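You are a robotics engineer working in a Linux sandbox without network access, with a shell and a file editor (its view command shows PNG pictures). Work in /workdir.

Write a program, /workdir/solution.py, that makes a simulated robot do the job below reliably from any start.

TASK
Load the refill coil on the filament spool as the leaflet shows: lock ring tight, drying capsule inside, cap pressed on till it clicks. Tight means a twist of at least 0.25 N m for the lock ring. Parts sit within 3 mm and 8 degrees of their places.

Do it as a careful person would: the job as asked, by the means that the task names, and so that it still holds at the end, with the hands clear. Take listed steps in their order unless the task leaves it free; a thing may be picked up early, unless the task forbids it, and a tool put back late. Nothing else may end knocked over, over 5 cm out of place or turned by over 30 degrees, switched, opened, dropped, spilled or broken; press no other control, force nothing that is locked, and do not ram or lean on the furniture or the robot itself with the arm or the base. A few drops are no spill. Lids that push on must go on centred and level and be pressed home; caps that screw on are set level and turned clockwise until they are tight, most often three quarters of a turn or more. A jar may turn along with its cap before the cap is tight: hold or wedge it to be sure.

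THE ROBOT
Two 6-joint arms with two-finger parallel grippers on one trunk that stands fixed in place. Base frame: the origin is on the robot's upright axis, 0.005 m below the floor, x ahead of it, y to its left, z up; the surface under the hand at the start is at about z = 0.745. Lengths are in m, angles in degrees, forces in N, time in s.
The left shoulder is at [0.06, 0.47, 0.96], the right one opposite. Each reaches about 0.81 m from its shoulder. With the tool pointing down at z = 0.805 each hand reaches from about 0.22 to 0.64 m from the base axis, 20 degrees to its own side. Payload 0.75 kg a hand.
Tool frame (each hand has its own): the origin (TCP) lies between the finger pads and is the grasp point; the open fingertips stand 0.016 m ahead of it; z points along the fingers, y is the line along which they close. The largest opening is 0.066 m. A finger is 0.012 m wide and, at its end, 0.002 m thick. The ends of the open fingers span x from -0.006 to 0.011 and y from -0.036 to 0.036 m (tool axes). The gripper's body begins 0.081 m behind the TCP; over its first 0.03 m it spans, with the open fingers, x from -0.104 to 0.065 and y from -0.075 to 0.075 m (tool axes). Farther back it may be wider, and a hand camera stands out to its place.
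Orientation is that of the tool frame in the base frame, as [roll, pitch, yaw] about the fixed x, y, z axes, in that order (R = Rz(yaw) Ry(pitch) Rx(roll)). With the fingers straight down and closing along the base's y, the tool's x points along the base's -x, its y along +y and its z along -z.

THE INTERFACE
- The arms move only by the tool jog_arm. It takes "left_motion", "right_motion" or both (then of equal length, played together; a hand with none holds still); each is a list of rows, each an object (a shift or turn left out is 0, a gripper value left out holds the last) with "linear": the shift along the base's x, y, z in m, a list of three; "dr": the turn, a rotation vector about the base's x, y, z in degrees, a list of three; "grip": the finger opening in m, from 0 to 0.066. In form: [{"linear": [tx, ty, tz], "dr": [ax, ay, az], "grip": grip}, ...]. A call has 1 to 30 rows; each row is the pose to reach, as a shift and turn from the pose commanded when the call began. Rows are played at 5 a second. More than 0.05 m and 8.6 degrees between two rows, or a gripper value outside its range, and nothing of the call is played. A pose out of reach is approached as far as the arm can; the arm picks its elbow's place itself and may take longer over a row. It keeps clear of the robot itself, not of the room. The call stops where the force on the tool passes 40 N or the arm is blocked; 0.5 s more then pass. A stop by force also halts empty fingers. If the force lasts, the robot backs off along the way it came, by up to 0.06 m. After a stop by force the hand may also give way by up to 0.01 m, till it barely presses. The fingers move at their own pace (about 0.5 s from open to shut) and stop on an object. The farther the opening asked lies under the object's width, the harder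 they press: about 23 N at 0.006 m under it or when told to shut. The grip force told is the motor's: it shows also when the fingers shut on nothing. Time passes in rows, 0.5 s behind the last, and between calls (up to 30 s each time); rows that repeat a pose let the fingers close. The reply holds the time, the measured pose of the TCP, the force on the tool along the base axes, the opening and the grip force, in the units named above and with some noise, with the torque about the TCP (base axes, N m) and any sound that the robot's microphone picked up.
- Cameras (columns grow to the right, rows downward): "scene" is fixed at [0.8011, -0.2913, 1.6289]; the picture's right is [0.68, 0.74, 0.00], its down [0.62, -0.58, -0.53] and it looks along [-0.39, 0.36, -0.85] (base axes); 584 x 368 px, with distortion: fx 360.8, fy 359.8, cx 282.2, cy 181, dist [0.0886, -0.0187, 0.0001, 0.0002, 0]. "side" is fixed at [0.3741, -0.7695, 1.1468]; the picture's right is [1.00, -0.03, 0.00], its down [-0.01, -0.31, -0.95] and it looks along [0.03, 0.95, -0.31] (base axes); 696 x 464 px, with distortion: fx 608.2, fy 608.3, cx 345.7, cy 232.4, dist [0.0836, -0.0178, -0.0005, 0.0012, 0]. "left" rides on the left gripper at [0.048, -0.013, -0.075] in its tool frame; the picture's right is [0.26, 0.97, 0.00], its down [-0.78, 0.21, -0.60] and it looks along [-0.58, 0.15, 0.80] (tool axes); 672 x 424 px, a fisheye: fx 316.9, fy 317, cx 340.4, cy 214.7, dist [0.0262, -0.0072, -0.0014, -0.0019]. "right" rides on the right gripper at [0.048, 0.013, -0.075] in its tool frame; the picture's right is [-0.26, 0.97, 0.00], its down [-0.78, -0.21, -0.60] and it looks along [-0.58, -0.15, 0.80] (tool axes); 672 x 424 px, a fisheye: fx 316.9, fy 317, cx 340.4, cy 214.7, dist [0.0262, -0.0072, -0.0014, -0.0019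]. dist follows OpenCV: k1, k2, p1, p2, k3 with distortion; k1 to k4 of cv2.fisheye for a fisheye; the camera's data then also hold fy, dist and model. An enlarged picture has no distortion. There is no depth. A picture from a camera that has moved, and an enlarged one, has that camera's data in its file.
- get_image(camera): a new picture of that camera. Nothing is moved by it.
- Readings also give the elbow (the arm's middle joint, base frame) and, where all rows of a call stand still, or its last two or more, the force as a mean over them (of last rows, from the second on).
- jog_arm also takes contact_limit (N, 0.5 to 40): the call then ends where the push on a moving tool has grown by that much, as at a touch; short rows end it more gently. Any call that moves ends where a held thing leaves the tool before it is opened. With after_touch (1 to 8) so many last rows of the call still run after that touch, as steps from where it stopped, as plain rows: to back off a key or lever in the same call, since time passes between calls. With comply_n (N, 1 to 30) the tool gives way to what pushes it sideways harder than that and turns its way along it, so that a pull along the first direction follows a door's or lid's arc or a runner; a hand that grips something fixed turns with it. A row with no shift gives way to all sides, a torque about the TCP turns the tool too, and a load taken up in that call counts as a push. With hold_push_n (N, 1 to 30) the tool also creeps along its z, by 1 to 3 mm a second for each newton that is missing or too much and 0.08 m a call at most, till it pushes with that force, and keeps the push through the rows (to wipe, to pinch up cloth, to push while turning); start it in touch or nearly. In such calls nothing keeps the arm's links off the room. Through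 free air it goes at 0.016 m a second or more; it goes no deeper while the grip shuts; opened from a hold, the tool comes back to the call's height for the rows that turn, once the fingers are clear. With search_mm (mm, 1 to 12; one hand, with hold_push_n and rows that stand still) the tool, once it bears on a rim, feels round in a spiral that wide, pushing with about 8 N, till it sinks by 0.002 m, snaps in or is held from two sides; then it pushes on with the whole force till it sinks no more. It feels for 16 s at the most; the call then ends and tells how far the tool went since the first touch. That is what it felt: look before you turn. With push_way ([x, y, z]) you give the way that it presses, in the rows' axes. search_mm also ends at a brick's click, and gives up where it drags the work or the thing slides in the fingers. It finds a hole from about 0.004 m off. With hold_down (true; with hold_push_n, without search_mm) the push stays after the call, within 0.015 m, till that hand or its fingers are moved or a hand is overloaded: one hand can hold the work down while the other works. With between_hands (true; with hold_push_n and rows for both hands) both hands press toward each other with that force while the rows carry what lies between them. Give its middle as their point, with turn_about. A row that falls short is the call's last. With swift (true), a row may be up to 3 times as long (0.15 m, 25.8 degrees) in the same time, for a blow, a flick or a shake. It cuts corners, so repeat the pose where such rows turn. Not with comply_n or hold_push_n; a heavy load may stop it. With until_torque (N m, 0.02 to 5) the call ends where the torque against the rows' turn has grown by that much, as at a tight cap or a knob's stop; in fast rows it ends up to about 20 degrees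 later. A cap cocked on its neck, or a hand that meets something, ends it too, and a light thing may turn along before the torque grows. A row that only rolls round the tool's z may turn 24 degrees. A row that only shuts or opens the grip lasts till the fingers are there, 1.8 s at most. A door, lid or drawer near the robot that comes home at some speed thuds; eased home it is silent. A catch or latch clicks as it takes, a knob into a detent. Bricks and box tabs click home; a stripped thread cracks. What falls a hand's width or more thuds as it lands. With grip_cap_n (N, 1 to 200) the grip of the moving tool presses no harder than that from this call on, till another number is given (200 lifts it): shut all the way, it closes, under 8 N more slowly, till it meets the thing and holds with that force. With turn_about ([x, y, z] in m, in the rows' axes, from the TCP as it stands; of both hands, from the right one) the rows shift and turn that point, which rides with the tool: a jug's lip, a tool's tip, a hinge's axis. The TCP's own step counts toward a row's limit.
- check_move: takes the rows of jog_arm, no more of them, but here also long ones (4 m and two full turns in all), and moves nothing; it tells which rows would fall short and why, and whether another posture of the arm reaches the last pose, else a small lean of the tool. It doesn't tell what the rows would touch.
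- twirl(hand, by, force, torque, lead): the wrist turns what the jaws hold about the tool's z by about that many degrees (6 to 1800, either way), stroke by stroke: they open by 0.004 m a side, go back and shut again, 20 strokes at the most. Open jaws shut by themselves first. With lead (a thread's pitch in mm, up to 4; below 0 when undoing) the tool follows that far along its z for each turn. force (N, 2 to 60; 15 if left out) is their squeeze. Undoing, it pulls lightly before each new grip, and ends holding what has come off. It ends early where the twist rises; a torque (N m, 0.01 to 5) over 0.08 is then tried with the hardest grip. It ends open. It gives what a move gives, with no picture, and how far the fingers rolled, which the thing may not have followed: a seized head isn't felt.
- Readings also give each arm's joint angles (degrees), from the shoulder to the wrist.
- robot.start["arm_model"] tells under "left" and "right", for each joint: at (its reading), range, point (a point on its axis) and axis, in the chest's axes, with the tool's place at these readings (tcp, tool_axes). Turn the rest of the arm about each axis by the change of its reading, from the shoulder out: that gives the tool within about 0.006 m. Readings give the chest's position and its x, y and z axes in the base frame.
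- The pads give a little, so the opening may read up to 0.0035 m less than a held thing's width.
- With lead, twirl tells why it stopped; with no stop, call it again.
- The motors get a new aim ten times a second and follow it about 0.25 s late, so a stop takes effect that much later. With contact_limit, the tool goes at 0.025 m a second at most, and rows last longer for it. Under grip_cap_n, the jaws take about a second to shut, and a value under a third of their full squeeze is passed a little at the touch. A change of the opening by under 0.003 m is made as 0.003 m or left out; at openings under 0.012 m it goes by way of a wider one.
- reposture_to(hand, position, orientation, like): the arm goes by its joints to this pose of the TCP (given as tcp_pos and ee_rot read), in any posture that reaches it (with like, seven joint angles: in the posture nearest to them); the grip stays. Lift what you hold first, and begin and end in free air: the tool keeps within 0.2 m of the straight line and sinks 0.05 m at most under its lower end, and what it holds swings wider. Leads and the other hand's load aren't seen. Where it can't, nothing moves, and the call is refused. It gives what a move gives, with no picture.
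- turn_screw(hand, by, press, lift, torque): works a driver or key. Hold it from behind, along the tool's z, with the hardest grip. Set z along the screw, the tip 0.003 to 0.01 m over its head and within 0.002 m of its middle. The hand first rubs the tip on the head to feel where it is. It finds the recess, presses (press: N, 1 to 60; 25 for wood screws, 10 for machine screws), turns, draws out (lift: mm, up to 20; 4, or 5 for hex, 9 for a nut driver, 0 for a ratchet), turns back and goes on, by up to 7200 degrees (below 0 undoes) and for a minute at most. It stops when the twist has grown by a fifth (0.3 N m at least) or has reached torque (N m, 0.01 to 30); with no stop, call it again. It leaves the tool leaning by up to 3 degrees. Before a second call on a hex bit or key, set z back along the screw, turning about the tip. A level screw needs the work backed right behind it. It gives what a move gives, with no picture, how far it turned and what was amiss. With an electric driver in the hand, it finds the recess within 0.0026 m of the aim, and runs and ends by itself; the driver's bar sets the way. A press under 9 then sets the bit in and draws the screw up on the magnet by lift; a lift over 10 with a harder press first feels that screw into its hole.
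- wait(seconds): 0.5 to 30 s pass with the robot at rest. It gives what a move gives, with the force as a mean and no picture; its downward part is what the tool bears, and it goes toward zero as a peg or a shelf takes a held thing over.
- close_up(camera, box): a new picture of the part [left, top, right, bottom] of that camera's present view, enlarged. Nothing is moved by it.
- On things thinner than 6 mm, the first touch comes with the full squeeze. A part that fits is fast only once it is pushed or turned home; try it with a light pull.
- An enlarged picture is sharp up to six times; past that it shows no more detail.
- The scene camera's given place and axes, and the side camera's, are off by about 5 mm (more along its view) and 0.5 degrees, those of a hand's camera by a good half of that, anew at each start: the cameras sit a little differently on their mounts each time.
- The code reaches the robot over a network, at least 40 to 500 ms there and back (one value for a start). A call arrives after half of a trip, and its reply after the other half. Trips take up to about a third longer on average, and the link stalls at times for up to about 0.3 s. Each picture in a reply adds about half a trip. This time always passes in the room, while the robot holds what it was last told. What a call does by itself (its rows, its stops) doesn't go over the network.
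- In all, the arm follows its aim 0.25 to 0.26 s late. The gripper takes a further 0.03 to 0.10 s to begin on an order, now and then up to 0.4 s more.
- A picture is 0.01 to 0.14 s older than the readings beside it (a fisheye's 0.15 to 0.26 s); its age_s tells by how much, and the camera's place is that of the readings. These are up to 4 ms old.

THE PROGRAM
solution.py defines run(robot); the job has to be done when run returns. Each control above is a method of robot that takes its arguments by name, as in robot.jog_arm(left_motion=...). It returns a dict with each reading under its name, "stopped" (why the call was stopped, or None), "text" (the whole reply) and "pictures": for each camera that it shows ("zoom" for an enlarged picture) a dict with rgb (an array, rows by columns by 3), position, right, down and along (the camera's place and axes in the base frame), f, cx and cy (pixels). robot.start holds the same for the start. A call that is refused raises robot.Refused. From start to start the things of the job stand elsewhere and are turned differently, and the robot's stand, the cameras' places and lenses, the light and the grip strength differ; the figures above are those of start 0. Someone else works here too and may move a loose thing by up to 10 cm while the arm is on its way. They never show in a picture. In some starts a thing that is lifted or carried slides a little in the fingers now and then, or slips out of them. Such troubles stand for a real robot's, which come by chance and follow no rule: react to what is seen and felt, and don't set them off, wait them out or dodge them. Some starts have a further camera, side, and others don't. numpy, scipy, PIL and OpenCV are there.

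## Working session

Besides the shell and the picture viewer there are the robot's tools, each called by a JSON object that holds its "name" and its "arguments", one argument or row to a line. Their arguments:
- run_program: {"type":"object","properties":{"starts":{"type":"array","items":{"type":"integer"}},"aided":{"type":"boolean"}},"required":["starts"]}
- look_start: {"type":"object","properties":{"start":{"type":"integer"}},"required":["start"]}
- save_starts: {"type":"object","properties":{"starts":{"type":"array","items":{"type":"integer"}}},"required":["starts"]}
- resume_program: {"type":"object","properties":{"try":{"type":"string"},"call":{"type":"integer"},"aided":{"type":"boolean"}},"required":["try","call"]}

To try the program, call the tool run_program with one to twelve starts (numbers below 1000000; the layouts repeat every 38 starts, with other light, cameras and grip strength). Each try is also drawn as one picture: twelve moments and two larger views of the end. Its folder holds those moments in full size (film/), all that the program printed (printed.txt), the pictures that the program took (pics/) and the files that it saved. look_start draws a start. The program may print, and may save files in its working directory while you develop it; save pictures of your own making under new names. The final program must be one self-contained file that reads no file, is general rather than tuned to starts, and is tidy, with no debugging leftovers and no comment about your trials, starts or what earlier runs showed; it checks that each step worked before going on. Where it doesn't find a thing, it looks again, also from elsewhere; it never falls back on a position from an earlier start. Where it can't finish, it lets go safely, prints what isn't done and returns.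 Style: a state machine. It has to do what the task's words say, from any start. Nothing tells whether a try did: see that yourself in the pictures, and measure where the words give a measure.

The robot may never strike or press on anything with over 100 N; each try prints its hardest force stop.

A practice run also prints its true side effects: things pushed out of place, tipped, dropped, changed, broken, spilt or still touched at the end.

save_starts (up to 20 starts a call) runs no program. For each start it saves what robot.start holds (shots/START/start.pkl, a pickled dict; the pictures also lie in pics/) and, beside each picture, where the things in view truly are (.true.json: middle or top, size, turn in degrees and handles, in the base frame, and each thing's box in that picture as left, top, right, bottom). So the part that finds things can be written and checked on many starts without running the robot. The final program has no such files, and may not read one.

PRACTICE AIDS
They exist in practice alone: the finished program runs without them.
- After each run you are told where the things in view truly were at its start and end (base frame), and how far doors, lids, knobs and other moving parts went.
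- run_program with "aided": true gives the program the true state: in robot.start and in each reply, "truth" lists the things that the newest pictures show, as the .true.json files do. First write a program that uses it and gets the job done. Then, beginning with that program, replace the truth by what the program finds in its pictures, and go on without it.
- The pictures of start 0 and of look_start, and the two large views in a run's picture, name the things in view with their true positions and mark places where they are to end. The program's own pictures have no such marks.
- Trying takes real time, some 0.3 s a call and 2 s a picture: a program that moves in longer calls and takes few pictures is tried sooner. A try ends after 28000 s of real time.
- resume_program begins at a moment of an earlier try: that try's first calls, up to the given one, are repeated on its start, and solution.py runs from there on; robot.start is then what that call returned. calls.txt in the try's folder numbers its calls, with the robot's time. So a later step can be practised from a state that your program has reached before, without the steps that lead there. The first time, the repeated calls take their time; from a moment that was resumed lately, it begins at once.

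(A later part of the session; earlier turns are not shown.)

```bash
cd /workdir && wc -l src/*.py && cat build.sh lg.sh sub.py && cat src/a_base.py src/b_vision.py
```

```text
  118 src/a_base.py
  393 src/b_vision.py
   75 src/c_search.py
  251 src/d_arm.py
  219 src/e_plan.py
  198 src/f_bench.py
  418 src/g_job.py
   43 src/z_dev.py
    6 src/zz_exp.py
 1721 total
#!/bin/bash
# ./build.sh dev|final
cd /workdir
if [ "$1" = final ]; then cat src/[a-y]_*.py | grep -v '# DEV$' > solution.py; else cat src/*.py > solution.py; fi
cat src/*.py > lib.py
#!/bin/bash
# lg.sh [start] : log of the latest run of that start
cat $(ls -d /workdir/runs/*_start${1:-*} | tail -1)/log.txt
def sub(path, old, new, count=1):
    s=open(path).read(); assert s.count(old)>=1, (path, old); open(path,'w').write(s.replace(old,new,count))
def between(path, start, end, new):
    s=open(path).read(); i=s.index(start); j=s.index(end,i) if end else len(s); open(path,'w').write(s[:i]+new+s[j:])
"""Loads a refill coil on the filament spool: coil, flange, lock ring, drying capsule, cap.

All parts are bodies of revolution. They are found by colour and outline, and measured by fitting
their edges in the hand cameras. The arms are steered joint by joint, allowing for their play.
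A state machine (class Job) runs the steps and checks each one before the next.
"""
from dataclasses import dataclass, field

import cv2
import numpy as np
from scipy import ndimage
from scipy.optimize import least_squares
from scipy.spatial.transform import Rotation

MM = 1e-3
DEG = np.pi / 180
X, Y, UP = np.eye(3)
FLAT = X + Y


class Setback(Exception):
    """A step did not go as it should."""


# ---------------------------------------------------------------------------------------------
# Geometry
# ---------------------------------------------------------------------------------------------

def norm(v):
    return np.linalg.norm(v, axis=-1)


def unit(v):
    return v / (norm(v)[..., None] + 1e-12)


def ramp(x, low, high):
    """0 at low, 1 at high, clipped beyond them."""
    return np.clip((x - low) / (high - low), 0, 1)


def turn(vector):
    return Rotation.from_rotvec(vector).as_matrix()


def turn_vector(matrix):
    return Rotation.from_matrix(matrix).as_rotvec()


def angle_between(a, b):
    return np.arctan2(norm(np.cross(a, b)), a @ b)


def swing(a, b):
    """The shortest turn that takes direction a to direction b."""
    axis = np.cross(a, b)
    if norm(axis) < 1e-9:
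        axis = np.cross(a, X if abs(a[0]) < 0.9 else Y)
    return turn(unit(axis) * angle_between(a, b))


def spin(axis, angle):
    """The turn, or the batch of turns, by angle about an axis."""
    return turn(np.multiply.outer(angle, axis))


def grid(*spans):
    return np.stack(np.meshgrid(*spans, indexing="ij"), -1).reshape(-1, len(spans))


class Pose:
    """A place p and axes R, or a batch of them.

    For a part, p is the middle of its foot and z its own axis.
    """

    def __init__(self, p=(0, 0, 0), R=None):
        self.p = np.array(p, float)
        self.R = np.eye(3) if R is None else np.array(R, float)

    def __matmul__(self, other):
        return Pose((self.R @ other.p[..., None])[..., 0] + self.p, self.R @ other.R)

    def __getitem__(self, index):
        return Pose(self.p[index], self.R[index])

    @staticmethod
    def batch(poses):
        return Pose(np.concatenate([pose.p.reshape(-1, 3) for pose in poses]),
                    np.concatenate([pose.R.reshape(-1, 3, 3) for pose in poses]))

    @property
    def axis(self):
        return self.R[..., 2]

    def inverse(self):
        return Pose(-self.R.T @ self.p, self.R.T)

    def apply(self, points):
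        place = self.p[:, None] if self.p.ndim > 1 else self.p
        return np.asarray(points, float) @ np.swapaxes(self.R, -1, -2) + place

    def local(self, points):
        return (np.asarray(points, float) - self.p) @ self.R

    def at(self, height):
        return self.p + height * self.axis

    def shifted(self, shift):
        return Pose(self.p + shift, self.R)

    def turned(self, R, about):
        return Pose(R @ (self.p - about) + about, R @ self.R)

    def toward(self, other, share):
        """The pose, or the batch of poses, that share of the way to the other one."""
        return Pose(self.p + np.multiply.outer(share, other.p - self.p),
                    spin(turn_vector(other.R @ self.R.T), share) @ self.R)


# ---------------------------------------------------------------------------------------------
# Pictures
# ---------------------------------------------------------------------------------------------

NOTHING, DARK, PALE, GREEN, BLUE, ORANGE, YELLOW, CARD = range(8)


def sample(image, uv):
    """Bilinear look-up at pixel places uv, an array of shape (rows, columns, 2)."""
    return cv2.remap(image, uv.astype(np.float32), None, cv2.INTER_LINEAR,
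                     borderMode=cv2.BORDER_REPLICATE)


def chroma(rgb):
    """Red over green, blue over green and brightness, all as logarithms."""
    logs = np.log(rgb + np.float32(8))
    return logs[..., 0] - logs[..., 1], logs[..., 2] - logs[..., 1], logs.mean(-1)


def leaning(rgb, colour):
    """A measure that is higher on a thing of this colour than on what lies round it."""
    red, blue, light = chroma(rgb)
    if colour == DARK:
        return -2 * np.hypot(red, blue) - 0.6 * light
    if colour == PALE:
        return -2 * np.hypot(red, blue) + 0.6 * light
    weights = {GREEN: (-1.3, -0.7), BLUE: (-0.5, 1), ORANGE: (1, -0.3), YELLOW: (-1.2, -1),
               CARD: (1.3, 0.5)}[colour]
    return weights[0] * red + weights[1] * blue


class View:
    """A picture with the pose of its camera (x right, y down, z along the view)."""

    def __init__(self, picture):
        self.rgb = cv2.GaussianBlur(np.asarray(picture["rgb"], np.float32), (0, 0), 0.7)
        self.size = np.array(self.rgb.shape[1::-1])
        axes = np.column_stack([picture[k] for k in ("right", "down", "along")])
        self.pose = Pose(picture["position"], Rotation.from_matrix(axes).as_matrix())
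        self.focal = np.array([picture["f"], picture.get("fy", picture["f"])], float)
        self.middle = np.array([picture["cx"], picture["cy"]], float) - 0.5
        self.model = picture.get("model")
        self.dist = picture.get("dist")
        self.clear = np.ones(self.rgb.shape[:2], np.uint8)

    def project(self, points):
        seen = self.pose.local(points)
        if self.model == "fisheye":
            off = norm(seen[..., :2]) + 1e-12
            angle = np.minimum(np.arctan2(off, seen[..., 2]), 1.5)
            bent = angle * np.polyval(np.r_[self.dist[::-1], 1], angle ** 2)
            flat = seen[..., :2] * (bent / off)[..., None]
        else:
            flat = seen[..., :2] / np.maximum(seen[..., 2:], 1e-3)
            if self.model == "radial":
                k1, k2, p1, p2 = self.dist[:4]
                r2 = np.minimum((flat ** 2).sum(-1, keepdims=True), 2)
                skew = np.array([p2, p1])
                flat = flat * (1 + k1 * r2 + k2 * r2 ** 2 + 2 * flat @ skew[:, None]) + r2 * skew
        return flat * self.focal + self.middle

    def shows(self, uv, margin=3):
        """Which pixel places lie in the picture and are not covered by the robot's fingers."""
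        inside = np.all((uv >= margin) & (uv <= self.size - 1 - margin), axis=-1)
        at = np.clip(uv, 0, self.size - 1).astype(int)
        return inside & (self.clear[at[..., 1], at[..., 0]] > 0)

    def box_round(self, points):
        """The part of the picture that holds these points, if it is worth enlarging."""
        uv = self.project(points)
        low = np.maximum(np.floor(uv.min(0)), 0)
        high = np.minimum(np.ceil(uv.max(0)), self.size)
        worth = np.all(high - low >= 16) and np.all(high - low <= self.size[1])
        return [int(v) for v in (*low, *high)] if worth else None

    def cover(self, corners):
        """Marks the picture of a convex body as covered."""
        ways = np.linspace(0, 1, 9)[:, None, None, None]
        points = (corners[:, None] * ways + corners[None] * (1 - ways)).reshape(-1, 3)
        points = points[self.pose.local(points)[:, 2] > 5 * MM]
        if len(points) > 2:
            outline = cv2.convexHull(np.clip(self.project(points), -2e4, 2e4).astype(np.int32))
            cv2.fillConvexPoly(self.clear, outline, 0)


def take_picture(robot, camera, box=None):
    if box is None:
        return View(robot.get_image(camera=camera)["pictures"][camera])
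    return View(robot.close_up(camera=camera, box=box)["pictures"]["zoom"])


# ---------------------------------------------------------------------------------------------
# Shapes and their edges
# ---------------------------------------------------------------------------------------------

@dataclass
class Edges:
    """Points on the visible edges of a shape, with the colours to either side."""
    points: np.ndarray
    along: np.ndarray
    inward: np.ndarray
    inner: np.ndarray
    outer: np.ndarray


class Turned:
    """A body of revolution.

    Each outline runs anticlockwise through corners (radius, height, colour of the next side),
    in millimetres.
    """
    CELL = 0.2 * MM
    MARCH = np.cumsum(np.linspace(0.7, 3.5, 70)) * MM

    def __init__(self, *outlines):
        self.outlines = [np.array(o, float) for o in outlines]
        self.radius, self.height = np.vstack(self.outlines)[:, :2].max(0) * MM
        self.bottom = np.vstack(self.outlines)[:, 1].min() * MM
        self.pivot = UP * (self.bottom + self.height) / 2
        cells = (np.array([self.height, self.radius]) / self.CELL).astype(int) + 4
        self.section = np.zeros(cells, np.uint8)
        for outline in self.outlines:
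            corners = np.round(outline[:, :2] * MM / self.CELL + (0, 1)).astype(np.int32)
            cv2.fillPoly(self.section, [corners], int(outline[0, 2]))
        solid = np.pad(self.section > 0, ((0, 0), (1, 0)), mode="edge")
        self.section[~ndimage.binary_erosion(solid, np.ones((3, 3)))[:, 1:]] = NOTHING

    def with_parts(self, parts):
        """This body with others set on its axis, each given as (shape, height)."""
        return Turned(*self.outlines, *[outline + (0, height / MM, 0) for shape, height in parts
                                        for outline in shape.outlines])

    def hull(self, margin=0):
        """Points on the two rims of a cylinder round the body."""
        out = spin(UP, np.arange(12) * 30 * DEG)[..., 0] * (self.radius + margin)
        return np.vstack([out + UP * (self.bottom - margin), out + UP * (self.height + margin)])

    def colour_at(self, points):
        row = np.round(points[..., 2] / self.CELL).astype(int) + 1
        column = np.round(norm(points[..., :2]) / self.CELL).astype(int)
        rows, columns = self.section.shape
        return self.section[np.clip(row, 0, rows - 1), np.minimum(column, columns - 1)]

    def first_hit(self, points, ways):
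        """The colour that each ray meets first."""
        met = self.colour_at(points[:, None] + ways[:, None] * self.MARCH[:, None])
        return met[np.arange(len(met)), (met > 0).argmax(1)]

    def rim_edges(self, outline, eye, step):
        """Edges along the corners of one outline."""
        for i, (radius, height, colour) in enumerate(outline * (MM, MM, 1)):
            if radius == 0:
                continue
            before = unit(outline[i, :2] - outline[i - 1, :2])
            after = unit(outline[(i + 1) % len(outline), :2] - outline[i, :2])
            angles = np.linspace(0, 2 * np.pi, int(np.clip(6.3 * radius / step, 16, 140)), False)
            out = np.column_stack([np.cos(angles), np.sin(angles), 0 * angles])
            points = radius * out + height * UP
            sight = unit(eye - points)
            facing = [((side[1] * out - side[0] * UP) * sight).sum(1) for side in (before, after)]
            second = facing[1] > facing[0]
            inward = np.where(second[:, None], after[0] * out + after[1] * UP,
                              -before[0] * out - before[1] * UP)
            keep = np.maximum(*facing) > 0
            inner = np.where(second, colour, outline[i - 1, 2])
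            yield [a[keep] for a in (points, np.cross(UP, out), inward, inner)]

    def wall_edges(self, outline, eye, step):
        """Edges where the line of sight grazes the outer walls of one outline."""
        for (radius, low, colour), (next_radius, high, _) in zip(
                outline * (MM, MM, 1), np.roll(outline, -1, 0) * MM):
            if radius != next_radius or high - low < 5 * MM or radius >= norm(eye[:2]):
                continue
            heights = np.linspace(low + MM, high - MM, int(np.clip((high - low) / step, 3, 40)))
            for side in (-1, 1):
                angle = np.arctan2(eye[1], eye[0]) + side * np.arccos(radius / norm(eye[:2]))
                out = np.tile([np.cos(angle), np.sin(angle), 0], (len(heights), 1))
                yield [radius * out + heights[:, None] * UP, 0 * out + UP, -out,
                       np.full(len(heights), colour)]

    def edges(self, eye, step):
        pieces = [piece for outline in self.outlines for kind in (self.rim_edges, self.wall_edges)
                  for piece in kind(outline, eye, step)]
        points, along, inward, inner = [np.concatenate(a) for a in zip(*pieces)]
        keep = self.first_hit(points, unit(eye - points)) == NOTHING
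        points, along, inward, inner = [a[keep] for a in (points, along, inward, inner)]
        away = unit(points - eye)
        aside = unit(np.cross(away, along))
        aside *= -np.sign((aside * inward).sum(1))[:, None]
        outer = self.first_hit(points + 0.6 * MM * aside - MM * away, away)
        return Edges(points, along, -aside, inner.astype(int), outer)


def outline(colour, *corners):
    return [(radius, height, colour) for radius, height in corners]


def tube(colour, inner, outer, low, high):
    return outline(colour, (inner, low), (outer, low), (outer, high), (inner, high))


WHEEL = Turned(
    tube(DARK, 63.8, 75, 0, 4),
    outline(DARK, (15, 0), (40.7, 0), (40.7, 4), (34.2, 4), (34.2, 11.8), (31.2, 14.8), (15, 14.8)))
STEM = Turned(outline(PALE, (9.55, 14.8), (14.95, 14.8), (14.95, 76.6), (12.05, 76.6),
                      (12.05, 82.7), (10.85, 84), (9.55, 84)))
SPOOL = WHEEL.with_parts([(STEM, 0)])
COIL = Turned(tube(GREEN, 37.8, 70, 0, 40), tube(CARD, 34.9, 37.8, 0, 40))
FLANGE = Turned(
    tube(DARK, 63.9, 75, 8, 12),
    outline(DARK, (15.7, 0), (32, 0), (34, 2), (34, 8), (40.75, 8), (40.75, 12), (24.9, 12),
            (24.9, 24), (15.7, 24)))
RING = Turned(tube(BLUE, 15.4, 26.5, 0, 14))
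CAPSULE = Turned(outline(ORANGE, (0, 0), (7.3, 0), (9, 1.7), (9, 50), (0, 50)),
                 outline(PALE, (0, 50), (9, 50), (9, 66.3), (7.3, 68), (0, 68)))
CAP = Turned(outline(YELLOW, (12.4, 0), (18, 0), (18, 24.6), (16, 26.7), (0, 26.7), (0, 23),
                     (12.4, 23)))


class Fingers:
    """A hand's two fingers at some opening, in its tool frame."""
    # Straight edges that the hand's camera sees, in mm: ends, points on it, way into the finger.
    LINES = (((8.9, 2.9, 16), (15.2, 16.1, -15), 20, (-1, -1, 0)),
             ((9.5, 0.1, 17.1), (-0.5, 0, 16.7), 8, (0, 1, -1)),
             ((-1.2, 0.1, 16), (-12.4, 3.2, -15), 20, (0, 1, 0)))
    # Cross-sections in mm: x from, x to, y from, y to, z.
    SECTIONS = ((-1.5, 10, 0, 2.5, 17), (-19, 19, 4, 24, -28), (-27, 28, 5, 28, -43),
                (-27, 28, 6, 28, -60))
    pivot = UP * 16 * MM
    radius = 30 * MM

    def __init__(self, opening):
        self.opening = opening

    def placed(self, points, side):
        return (np.array(points) * MM + Y * self.opening / 2) * (1, side, 1)

    def edges(self, eye, step):
        pieces = []
        for side in (-1, 1):
            for start, end, count, inward in self.LINES:
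                start, end = self.placed([start, end], side)
                points = start + np.linspace(0.15, 0.85, count)[:, None] * (end - start)
                pieces.append((points, 0 * points + unit(end - start),
                               0 * points + np.multiply(inward, (1, side, 1))))
        points, along, inward = [np.vstack(a) for a in zip(*pieces)]
        return Edges(points, along, inward, np.full(len(points), DARK),
                     np.full(len(points), NOTHING))

    def pieces(self, margin=0):
        """The corners of the convex pieces that make up the fingers, grown by margin (mm)."""
        rims = [[(x, y, z + margin) for x in (x0 - margin, x1 + margin)
                 for y in (y0 - margin, y1 + margin)] for x0, x1, y0, y1, z in self.SECTIONS]
        return [self.placed(front + back, side) for side in (-1, 1)
                for front, back in zip(rims, rims[1:])]


# ---------------------------------------------------------------------------------------------
# Fitting a shape to the edges in pictures
# ---------------------------------------------------------------------------------------------

@dataclass
class Fit:
    pose: Pose
    support: float      # share of the expected edge points that were found
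    count: int          # edge points found
    error: float        # of the position, in its worst direction
    lean_error: float

    @property
    def merit(self):
        return self.count * self.support ** 2

    def good(self, support=0.45, count=40):
        return self.support >= support and self.count >= count


class Probes:
    """Short lines across a shape's expected edges in one view, and the edges found on them."""

    def __init__(self, view, shape, pose, reach, blockers):
        pivot = pose.apply(shape.pivot)
        scale = view.focal[0] / norm(pivot - view.pose.p)
        edges = shape.edges(pose.local(view.pose.p), 5 / scale)
        points = pose.apply(edges.points)
        keep = view.shows(view.project(points))
        for body, place in blockers:
            sight = unit(view.pose.p - points) @ place.R
            keep &= body.first_hit(place.local(points), sight) == NOTHING
        self.count = int(keep.sum())
        self.view = view  # DEV
        if not self.count:
            return
        self.points = points = points[keep]
        self.uv = uv = view.project(points)
        along = unit(view.project(points + 1e-4 * edges.along[keep] @ pose.R.T) - uv)
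        inward = view.project(points + 1e-4 * edges.inward[keep] @ pose.R.T) - uv
        across = along[:, ::-1] * (1, -1)
        across *= -np.sign((across * inward).sum(1))[:, None]
        self.across = across
        moves = [0 * points + e for e in np.eye(3)] + [np.cross(e, points - pivot)
                                                       for e in np.eye(3)]
        self.slopes = np.column_stack(
            [((view.project(points + 1e-5 * move) - uv) * across).sum(1) / 1e-5 for move in moves])
        self.reach = int(np.clip(reach * scale, 3, 110))
        self.strength = self.measure(view, along, edges.inner[keep], edges.outer[keep])

    def measure(self, view, along, inner, outer):
        """How well each place on each probe looks like the edge that is sought, from 0 to 1."""
        steps = np.arange(-self.reach - 3, self.reach + 4)
        places = self.uv[:, None] + steps[:, None] * self.across[:, None]
        strips = [sample(view.rgb, places + k * along[:, None]) for k in (-2, -1, 0, 1, 2)]
        rgb = sum(strips) / len(strips)
        light = rgb[:, 3:-3].mean(-1) + 30
        self.change = change = norm(rgb[:, 4:-2] - rgb[:, 2:-4])
        askew = norm(strips[3] - strips[1])[:, 3:-3]
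        contrast = change / light
        strength = contrast ** 2 / (contrast ** 2 + 0.07 ** 2) * ramp(askew / (change + 1), 0.9, 0.4)
        for colour in np.unique(inner[inner != outer]):
            rows = (inner == colour) & (outer != colour)
            measure = leaning(rgb[rows], colour)
            strength[rows] *= 0.15 + 0.85 * ramp(measure[:, :-6] - measure[:, 6:], -0.03, 0.25)
        strength[inner == outer] *= 0.6
        peak = change >= ndimage.maximum_filter1d(change, 3, axis=1)
        peak[:, [0, -1]] = False
        return strength * peak * view.shows(places[:, 3:-3])

    def peaks(self, most=6):
        """The offsets in pixels and the strengths of the best edges on each probe."""
        best = np.argsort(-self.strength, axis=1)[:, :most]
        rows = np.arange(self.count)[:, None]
        at = np.clip(best, 1, 2 * self.reach - 1)
        left, here, right = (self.change[rows, at + k] for k in (-1, 0, 1))
        between = np.clip((right - left) / np.maximum(4 * here - 2 * left - 2 * right, 1e-6), -1, 1)
        return best + between - self.reach, self.strength[rows, best]


def best_guess(slopes, offsets, strengths, slack, spread, rng):
    """The small move that lays the most probes on an edge, out of many drawn at random."""
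    odds = strengths.ravel() ** 2 + 1e-9
    rows, columns = np.divmod(rng.choice(odds.size, (500, 5), p=odds / odds.sum()),
                              strengths.shape[1])
    drawn = slopes[rows] * spread
    noise = np.eye(5) * (0.5 * slack[rows][:, None]) ** 2
    noise[::2, 3:, 3:] *= 1e6
    pulls = np.linalg.solve(drawn @ drawn.transpose(0, 2, 1) + noise,
                            offsets[rows, columns][..., None])
    moves = np.vstack([np.zeros(6), (drawn * pulls).sum(1)])
    some = rng.permutation(len(slopes))[:250]
    miss = (offsets[some] - ((moves * spread) @ slopes[some].T)[..., None]) / slack[some, None]
    scores = (strengths[some] / (1 + miss ** 2) ** 2).max(-1).mean(-1)
    return moves[np.argmax(scores * np.exp(-0.008 * (moves ** 2).sum(1)))] * spread


def fit(shape, views, guess, spread, lean, blockers=()):
    """Fits a shape's pose to the views, from a guess that is good to about spread and lean."""
    rng = np.random.default_rng(0)
    prior = np.r_[np.broadcast_to(spread, 3), [lean] * 3]
    first = 2.5 * np.max(spread) + 2 * lean * shape.radius
    pose = guess
    for share in (1, 0.6, 0.3, 0.12, 0, 0):
        probes = [Probes(view, shape, pose, first * share, blockers) for view in views]
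        probes = [p for p in probes if p.count]
        if sum(p.count for p in probes) < 12:
            return Fit(guess, 0, 0, np.max(spread), lean)
        slopes = np.vstack([p.slopes for p in probes])
        offsets, strengths = [np.vstack(a) for a in zip(*[p.peaks() for p in probes])]
        slack = np.concatenate([np.full(p.count, 1.3 + 0.06 * p.reach) for p in probes])
        pivot = pose.apply(shape.pivot)
        drift = np.r_[pivot - guess.apply(shape.pivot), turn_vector(pose.R @ guess.R.T)]
        move = np.zeros(6)
        if share:
            spreads = prior * np.repeat([share ** 0.5, share ** 0.3], 3)
            move = best_guess(slopes, offsets, strengths, slack, spreads, rng)
        rows = np.arange(len(slopes))
        for _ in range(6):
            miss = (offsets - (slopes @ move)[:, None]) / slack[:, None]
            weights = strengths / (1 + miss ** 2) ** 2
            best = weights.argmax(1)
            weight = weights[rows, best] / slack ** 2
            stiffness = (slopes.T * weight) @ slopes + np.diag(prior ** -2)
            move = np.linalg.solve(
                stiffness, (slopes.T * weight) @ offsets[rows, best] - drift / prior ** 2)
        pose = pose.turned(turn(move[3:]), pivot).shifted(move[:3])
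    found = (np.abs(miss[rows, best]) < 1.3) & (strengths[rows, best] > 0.2)
    doubt = np.linalg.inv(stiffness)
    level = pose.R[:, :2]
    result = Fit(pose, found.mean(), int(found.sum()), np.linalg.eigvalsh(doubt[:3, :3])[-1] ** 0.5,
                 np.linalg.eigvalsh(level.T @ doubt[3:, 3:] @ level)[-1] ** 0.5)
    result.debug = (probes, found, offsets[rows, best], slopes @ move)  # DEV
    return result
```

```bash
cd /workdir && cat src/c_search.py src/d_arm.py
```

```text
# ---------------------------------------------------------------------------------------------
# Finding things
# ---------------------------------------------------------------------------------------------

MAP_CELL = 2.5 * MM
MAP = np.stack(np.meshgrid(np.arange(0.12, 0.85, MAP_CELL), np.arange(-0.7, 0.7, MAP_CELL), [0],
                           indexing="ij"), -1)[:, :, 0]


def likeness(rgb, colour):
    """How much each pixel looks like this colour, from 0 to 1."""
    red, blue, _ = chroma(rgb)
    if colour == GREEN:
        return ramp(red, -0.05, -0.25) * ramp(blue, 0, -0.2)
    if colour == BLUE:
        return ramp(blue - red, 0.25, 0.6) * ramp(blue, 0.1, 0.3)
    if colour == YELLOW:
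        return ramp(-blue - 2 * red, 0.1, 0.5) * ramp(red, -0.2, -0.05)
    if colour == ORANGE:
        return ramp(red, 0.35, 0.6) * ramp(blue, -0.1, -0.4)
    return ramp(np.hypot(red, blue), 0.33, 0.13)


def likely_places(views, shape, colour, level):
    """The places on a level where the views show a patch like this thing, the best first."""
    total, count = 0, 0
    for view in views:
        uv = view.project(MAP + UP * level)
        shown = view.shows(uv)
        total, count = total + shown * sample(likeness(view.rgb, colour), uv), count + shown
    off = norm(grid(range(-40, 41), range(-40, 41))).reshape(81, 81) * MAP_CELL
    inside = (shape.section == colour).any(0).take((off / shape.CELL).astype(int), mode="clip")
    outside = np.abs(off - max(shape.radius + 15 * MM, 45 * MM)) < 8 * MM
    score = cv2.filter2D(total / np.maximum(count, 1), -1,
                         inside / inside.sum() - outside / outside.sum())
    peaks = (score > 0.12) & (score == ndimage.maximum_filter(score, 31))
    return MAP[peaks][np.argsort(-score[peaks])]


def resting(shape, place, lean=0, heading=0):
    """The pose of a shape that rests on a place with its axis leaning that way."""
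    R = spin(UP, heading) @ spin(Y, lean)
    rise = abs(np.cos(lean)) * shape.pivot[2] + np.sin(lean) * shape.radius
    return Pose(place + rise * UP - R @ shape.pivot, R)


def squared(pose):
    """The same pose of a body of revolution, with its y axis level."""
    axis = pose.axis
    return Pose(pose.p, spin(UP, np.arctan2(axis[1], axis[0])) @ spin(Y, angle_between(axis, UP)))


class SceneCamera:
    def __init__(self, robot):
        self.robot = robot
        self.whole = View(robot.start["pictures"]["scene"])

    def look(self, at=None):
        """The camera's whole view, or a close one of these points."""
        return take_picture(self.robot, "scene", None if at is None else self.whole.box_round(at))


class Lookout:
    """A camera at rest, the scene's or a parked hand's, with the shift that sets its place right."""

    def __init__(self, camera):
        self.camera = camera
        self.shift = np.zeros(3)

    def look(self, at=None):
        view = self.camera.look(None if at is None else at - self.shift)
        view.pose = view.pose.shifted(self.shift)
        return view


# ---------------------------------------------------------------------------------------------
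# Arms
# ---------------------------------------------------------------------------------------------

WIDE_OPEN = 66 * MM


class Chain:
    """The links and joints of one arm."""
    UPPER_ARM, FOREARM, HAND = 0.30585, 0.3, 0.1997
    ELBOW_SET = 11.227 * DEG
    LOWEST = np.array([-150, -90, 28, -150, 10, -155]) * DEG
    HIGHEST = np.array([150, 64, 168, 150, 118, 155]) * DEG

    def __init__(self, shoulder):
        self.shoulder = np.array(shoulder, float)

    def links(self, q):
        """The joints' axes, a point on each axis, and the tool's pose."""
        waist = spin(UP, q[0])
        forearm = waist @ spin(Y, q[1] + q[2])
        rolled = forearm @ spin(UP, q[3])
        R = rolled @ spin(Y, q[4]) @ spin(UP, q[5])
        elbow = self.shoulder + self.UPPER_ARM * waist @ spin(Y, q[1] + self.ELBOW_SET)[:, 2]
        wrist = elbow + self.FOREARM * forearm[:, 2]
        axes = np.array([UP, waist[:, 1], waist[:, 1], forearm[:, 2], rolled[:, 1], R[:, 2]])
        points = np.array([self.shoulder, self.shoulder, elbow, wrist, wrist, wrist])
        return axes, points, Pose(wrist + self.HAND * R[:, 2], R)

    def tool(self, q):
        return self.links(q)[2]

    def slopes(self, q, point):
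        """How a point that rides with the tool shifts and turns as each joint turns."""
        axes, points, _ = self.links(q)
        return np.hstack([np.cross(axes, point - points), axes]).T

    def overhang(self, q):
        """How far out from the shoulder the wrist is."""
        return (self.UPPER_ARM * np.sin(q[1] + self.ELBOW_SET)
                + self.FOREARM * np.sin(q[1] + q[2]))

    def joints(self, tool):
        """The joint angles for a tool pose, or for a batch of them."""
        wrist = tool.at(-self.HAND) - self.shoulder
        upper, fore = self.UPPER_ARM, self.FOREARM
        bend = np.arccos(np.clip((norm(wrist) ** 2 - upper ** 2 - fore ** 2) / (2 * upper * fore),
                                 -1, 1))
        waist = np.arctan2(wrist[..., 1], wrist[..., 0])
        shoulder = (np.arctan2(norm(wrist[..., :2]), wrist[..., 2])
                    - np.arctan2(fore * np.sin(bend), upper + fore * np.cos(bend)))
        W = spin(Y, -shoulder - bend) @ spin(UP, -waist) @ tool.R
        return np.stack([waist, shoulder - self.ELBOW_SET, bend + self.ELBOW_SET,
                         np.arctan2(W[..., 1, 2], W[..., 0, 2]),
                         np.arccos(np.clip(W[..., 2, 2], -1, 1)),
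                         np.arctan2(W[..., 2, 1], -W[..., 2, 0])], axis=-1)

    def room(self, q):
        """How far the joint nearest to the end of its working range is from that end."""
        return np.minimum(q - self.LOWEST, self.HIGHEST - q).min(-1)


def eased(rows):
    """Shares of a way for so many rows, with a gentle start and a gentler end."""
    time = np.arange(1, rows + 1) / rows
    return 1 - (1 - time ** 1.7) ** 2


class Arm:
    """One arm with its gripper and camera.

    Joint angles and tool poses are the true ones: the readings plus the offsets that were
    measured with the camera. Each joint trails its aim by a lag that depends on the way it last
    moved; the aims allow for it, and each free move measures it anew.
    """
    STIFFNESS = np.array([150, 290, 270, 100, 170, 10])     # N m for each radian
    LEAST_MOVE = np.array([0.02, 0.02, 0.05, 1, 0.8, 1]) * DEG
    LEARNING = np.array([0.15, 0.4, 0.3, 0.05, 0.08, 0.05])
    LEEWAY = np.array([0.15 * MM, 0.15 * MM, 0.8 * MM, 0.7 * DEG, 0.7 * DEG, 2 * DEG])

    def __init__(self, robot, side):
        self.robot, self.side = robot, side
        mirror = 1 if side == "right" else -1
        self.signs = np.array([mirror, 1, 1, mirror, 1, mirror])
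        self.chain = Chain((0.06, -0.47 * mirror, 0.96))
        self.rest = Pose(self.chain.shoulder + (0.32, 0.04 * mirror, 0.07),
                         spin(UP, mirror * 65 * DEG) @ spin(Y, 140 * DEG))
        self.offsets = np.zeros(6)
        self.mount = Pose()
        self.extra_lag = np.zeros((3, 6))
        self.load, self.load_point = 0, np.zeros(3)     # upward force on a point of the tool
        self.clicks = 0
        self.note(robot.start)
        self.aim = self.read.copy()
        self.aim_known = False
        self.grip = WIDE_OPEN
        self.camera = View(robot.start["pictures"][side])
        self.camera.pose = self.tool.inverse() @ self.camera.pose

    def note(self, reply):
        """Takes the readings from a reply."""
        def reading(name):
            return np.array(reply[f"{self.side}_{name}"], float)

        angles = np.delete(reading("joint angles"), 2) * self.signs * DEG
        place = self.chain.tool(angles).p
        slopes = self.chain.slopes(angles, place)[:3]
        self.read = angles + slopes.T @ np.linalg.solve(slopes @ slopes.T + 0.003 * np.eye(3),
                                                        reading("tcp_pos") - place)
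        self.opening = float(reading("grip_width"))
        self.force = reading("mean force" if f"{self.side}_mean force" in reply else "force")
        self.torque = reading("ft_torque")
        self.clicks += any(line.startswith("heard") and ("snap" in line or "click" in line)
                           for line in reply["text"].splitlines())

    @property
    def q(self):
        return self.read + self.offsets

    @property
    def tool(self):
        return self.chain.tool(self.q)

    def lag(self, q, ways):
        """By how much each joint stands off its aim after moving these ways."""
        overhang = max(self.chain.overhang(q), 0.15)
        sag = np.array([0, 3 * overhang - 0.24, 0.47, 0, 0.08, 0.02])
        play = np.array([0.1, 1.6 * overhang, 0.28, 0.12, 0.1, 0.06])
        torques = self.load * self.chain.slopes(q, self.chain.tool(q).apply(self.load_point))[2]
        return ((sag - ways * play) * DEG + torques / self.STIFFNESS
                + self.extra_lag[ways, np.arange(6)])

    def paced(self, aims):
        """The aims, with more of them put in where a step is too long for one row."""
        steps = [self.aim]
        for aim in aims:
            start, end = self.chain.tool(steps[-1]), self.chain.tool(aim)
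            rows = 1 + int(max(norm(end.p - start.p) / 0.04,
                               norm(turn_vector(end.R @ start.R.T)) / (7 * DEG)))
            steps.extend(np.linspace(steps[-1], aim, rows + 1)[1:])
        return steps[1:]

    def send(self, aims, **options):
        """Plays the aims as rows."""
        aims = self.paced(aims)
        for first in range(0, len(aims), 30):
            start = self.chain.tool(self.aim)
            poses = [self.chain.tool(aim) for aim in aims[first:first + 30]]
            rows = [{"linear": (pose.p - start.p).tolist(),
                     "dr": (turn_vector(pose.R @ start.R.T) / DEG).tolist(),
                     "grip": float(self.grip)} for pose in poses]
            reply = self.robot.jog_arm(**{f"{self.side}_motion": rows}, **options)
            self.note(reply)
            self.aim = aims[first + len(rows) - 1]
            dev_reply(self, reply)  # DEV
            if reply["stopped"] or "out of reach" in reply["text"]:
                self.aim, self.aim_known = self.read.copy(), False
                raise Setback(f"the {self.side} arm stopped: {reply['stopped'] or 'out of reach'}")

    def follow(self, path, free=True, **options):
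        """Moves through these joint angles, one row each; free tells that nothing is touched."""
        aims, start, last, ways = [], self.q, self.q, np.zeros(6, int)
        for q in path:
            moved = np.abs(q - last) > self.LEAST_MOVE
            ways = np.where(moved, np.sign(q - last), ways).astype(int)
            last = np.where(moved, q, last)
            aims.append(q - self.offsets - self.lag(q, ways))
        self.send(aims + 2 * aims[-1:], **options)
        if free:
            surprise = np.clip(self.q - path[-1], -0.5 * DEG, 0.5 * DEG)
            telling = np.abs(path[-1] - start) > 0.5 * DEG
            self.extra_lag[ways, np.arange(6)] += self.LEARNING * surprise * telling
            self.extra_lag[0] = self.extra_lag[1:].mean(0)

    def renew_aim(self):
        """Sets the motors' aim outright, so that it is known again. Needs free air."""
        self.aim = self.read - self.lag(self.q, 0)
        pose = self.chain.tool(self.aim)
        angles = Rotation.from_matrix(pose.R).as_euler("xyz", degrees=True)
        self.note(self.robot.reposture_to(hand=self.side, position=pose.p.tolist(),
                                          orientation=angles.tolist()))
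        self.aim_known = True

    def travel(self, goal):
        """Goes through free air to a tool pose, by the joints, never lower than either end."""
        if not self.aim_known:
            self.renew_aim()
        start = self.q
        way = self.chain.joints(goal) - start
        poses = [self.chain.tool(start + share * way) for share in np.linspace(0, 1, 11)]
        pace = max(max(norm(b.p - a.p) / 0.022, norm(turn_vector(b.R @ a.R.T)) / (4 * DEG))
                   for a, b in zip(poses, poses[1:]))
        rows = 3 + int(max(10 * pace, np.abs(way).max() / (5 * DEG)))
        path = start + np.outer(eased(rows), way)
        for q in path:
            place = self.chain.tool(q).p
            dip = max(0, min(poses[0].p[2], goal.p[2]) - place[2])
            q[1] -= dip / norm((place - self.chain.shoulder)[:2])
        self.follow(path)

    def sparing(self, path, point):
        """The same move of a point on the tool, made with as few of the big joints as will do."""
        slopes = self.chain.slopes(path[-1], point) / self.LEEWAY[:, None]
        for resting in ([0, 1, 2], [0, 2], [1, 2], [0], [2]):
            moving = np.setdiff1d(np.arange(6), resting)
            change = np.zeros_like(path)
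            change[:, resting] = self.q[resting] - path[:, resting]
            change[:, moving] = -change @ slopes.T @ np.linalg.pinv(slopes[:, moving]).T
            if norm(change @ slopes.T).max() < 1:
                return path + change
        return path

    def glide(self, goal, speed=0.05, free=True, point=(0, 0, 0), **options):
        """Goes straight to a tool pose at about that speed, minding most this point of the tool."""
        start = self.tool
        turning = max(norm(turn_vector(goal.R @ start.R.T)),
                      np.abs(self.chain.joints(goal) - self.q).max())
        rows = 3 + int(max(5 * norm(goal.p - start.p) / speed, turning / (3.5 * DEG)))
        path = self.chain.joints(start.toward(goal, eased(rows)))
        self.follow(self.sparing(path, goal.apply(point)), free, **options)

    def rise_to(self, height):
        """Goes straight up, as far toward that height as the arm reaches."""
        steps = self.tool.shifted(np.outer(np.arange(0, height - self.tool.p[2], MM), UP))
        if len(steps.p) > 3:
            steps.R = np.tile(steps.R, (len(steps.p), 1, 1))
            reached = np.cumprod(self.chain.room(self.chain.joints(steps)) > -8 * DEG).sum()
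            self.glide(steps[max(reached - 1, 0)], 0.08, free=False)

    def park(self):
        if norm(self.tool.p - self.rest.p) > 0.02:
            self.grip = WIDE_OPEN
            self.travel(self.rest)

    def set_grip(self, opening, **options):
        self.grip = float(np.clip(opening, 0, WIDE_OPEN))
        self.send([self.aim] * 4, **options)

    def look(self, at=None):
        """A view from the hand's camera: the whole one, or a close one of these points."""
        box = None if at is None else self.camera.box_round((self.tool @ self.mount).local(at))
        view = take_picture(self.robot, self.side, box)
        view.pose = self.tool @ self.mount @ self.chain.tool(self.read).inverse() @ view.pose
        self.hide_fingers(view)
        return view

    def hide_fingers(self, view):
        for piece in Fingers(self.opening).pieces(margin=1):
            view.cover(self.tool.apply(piece))
```

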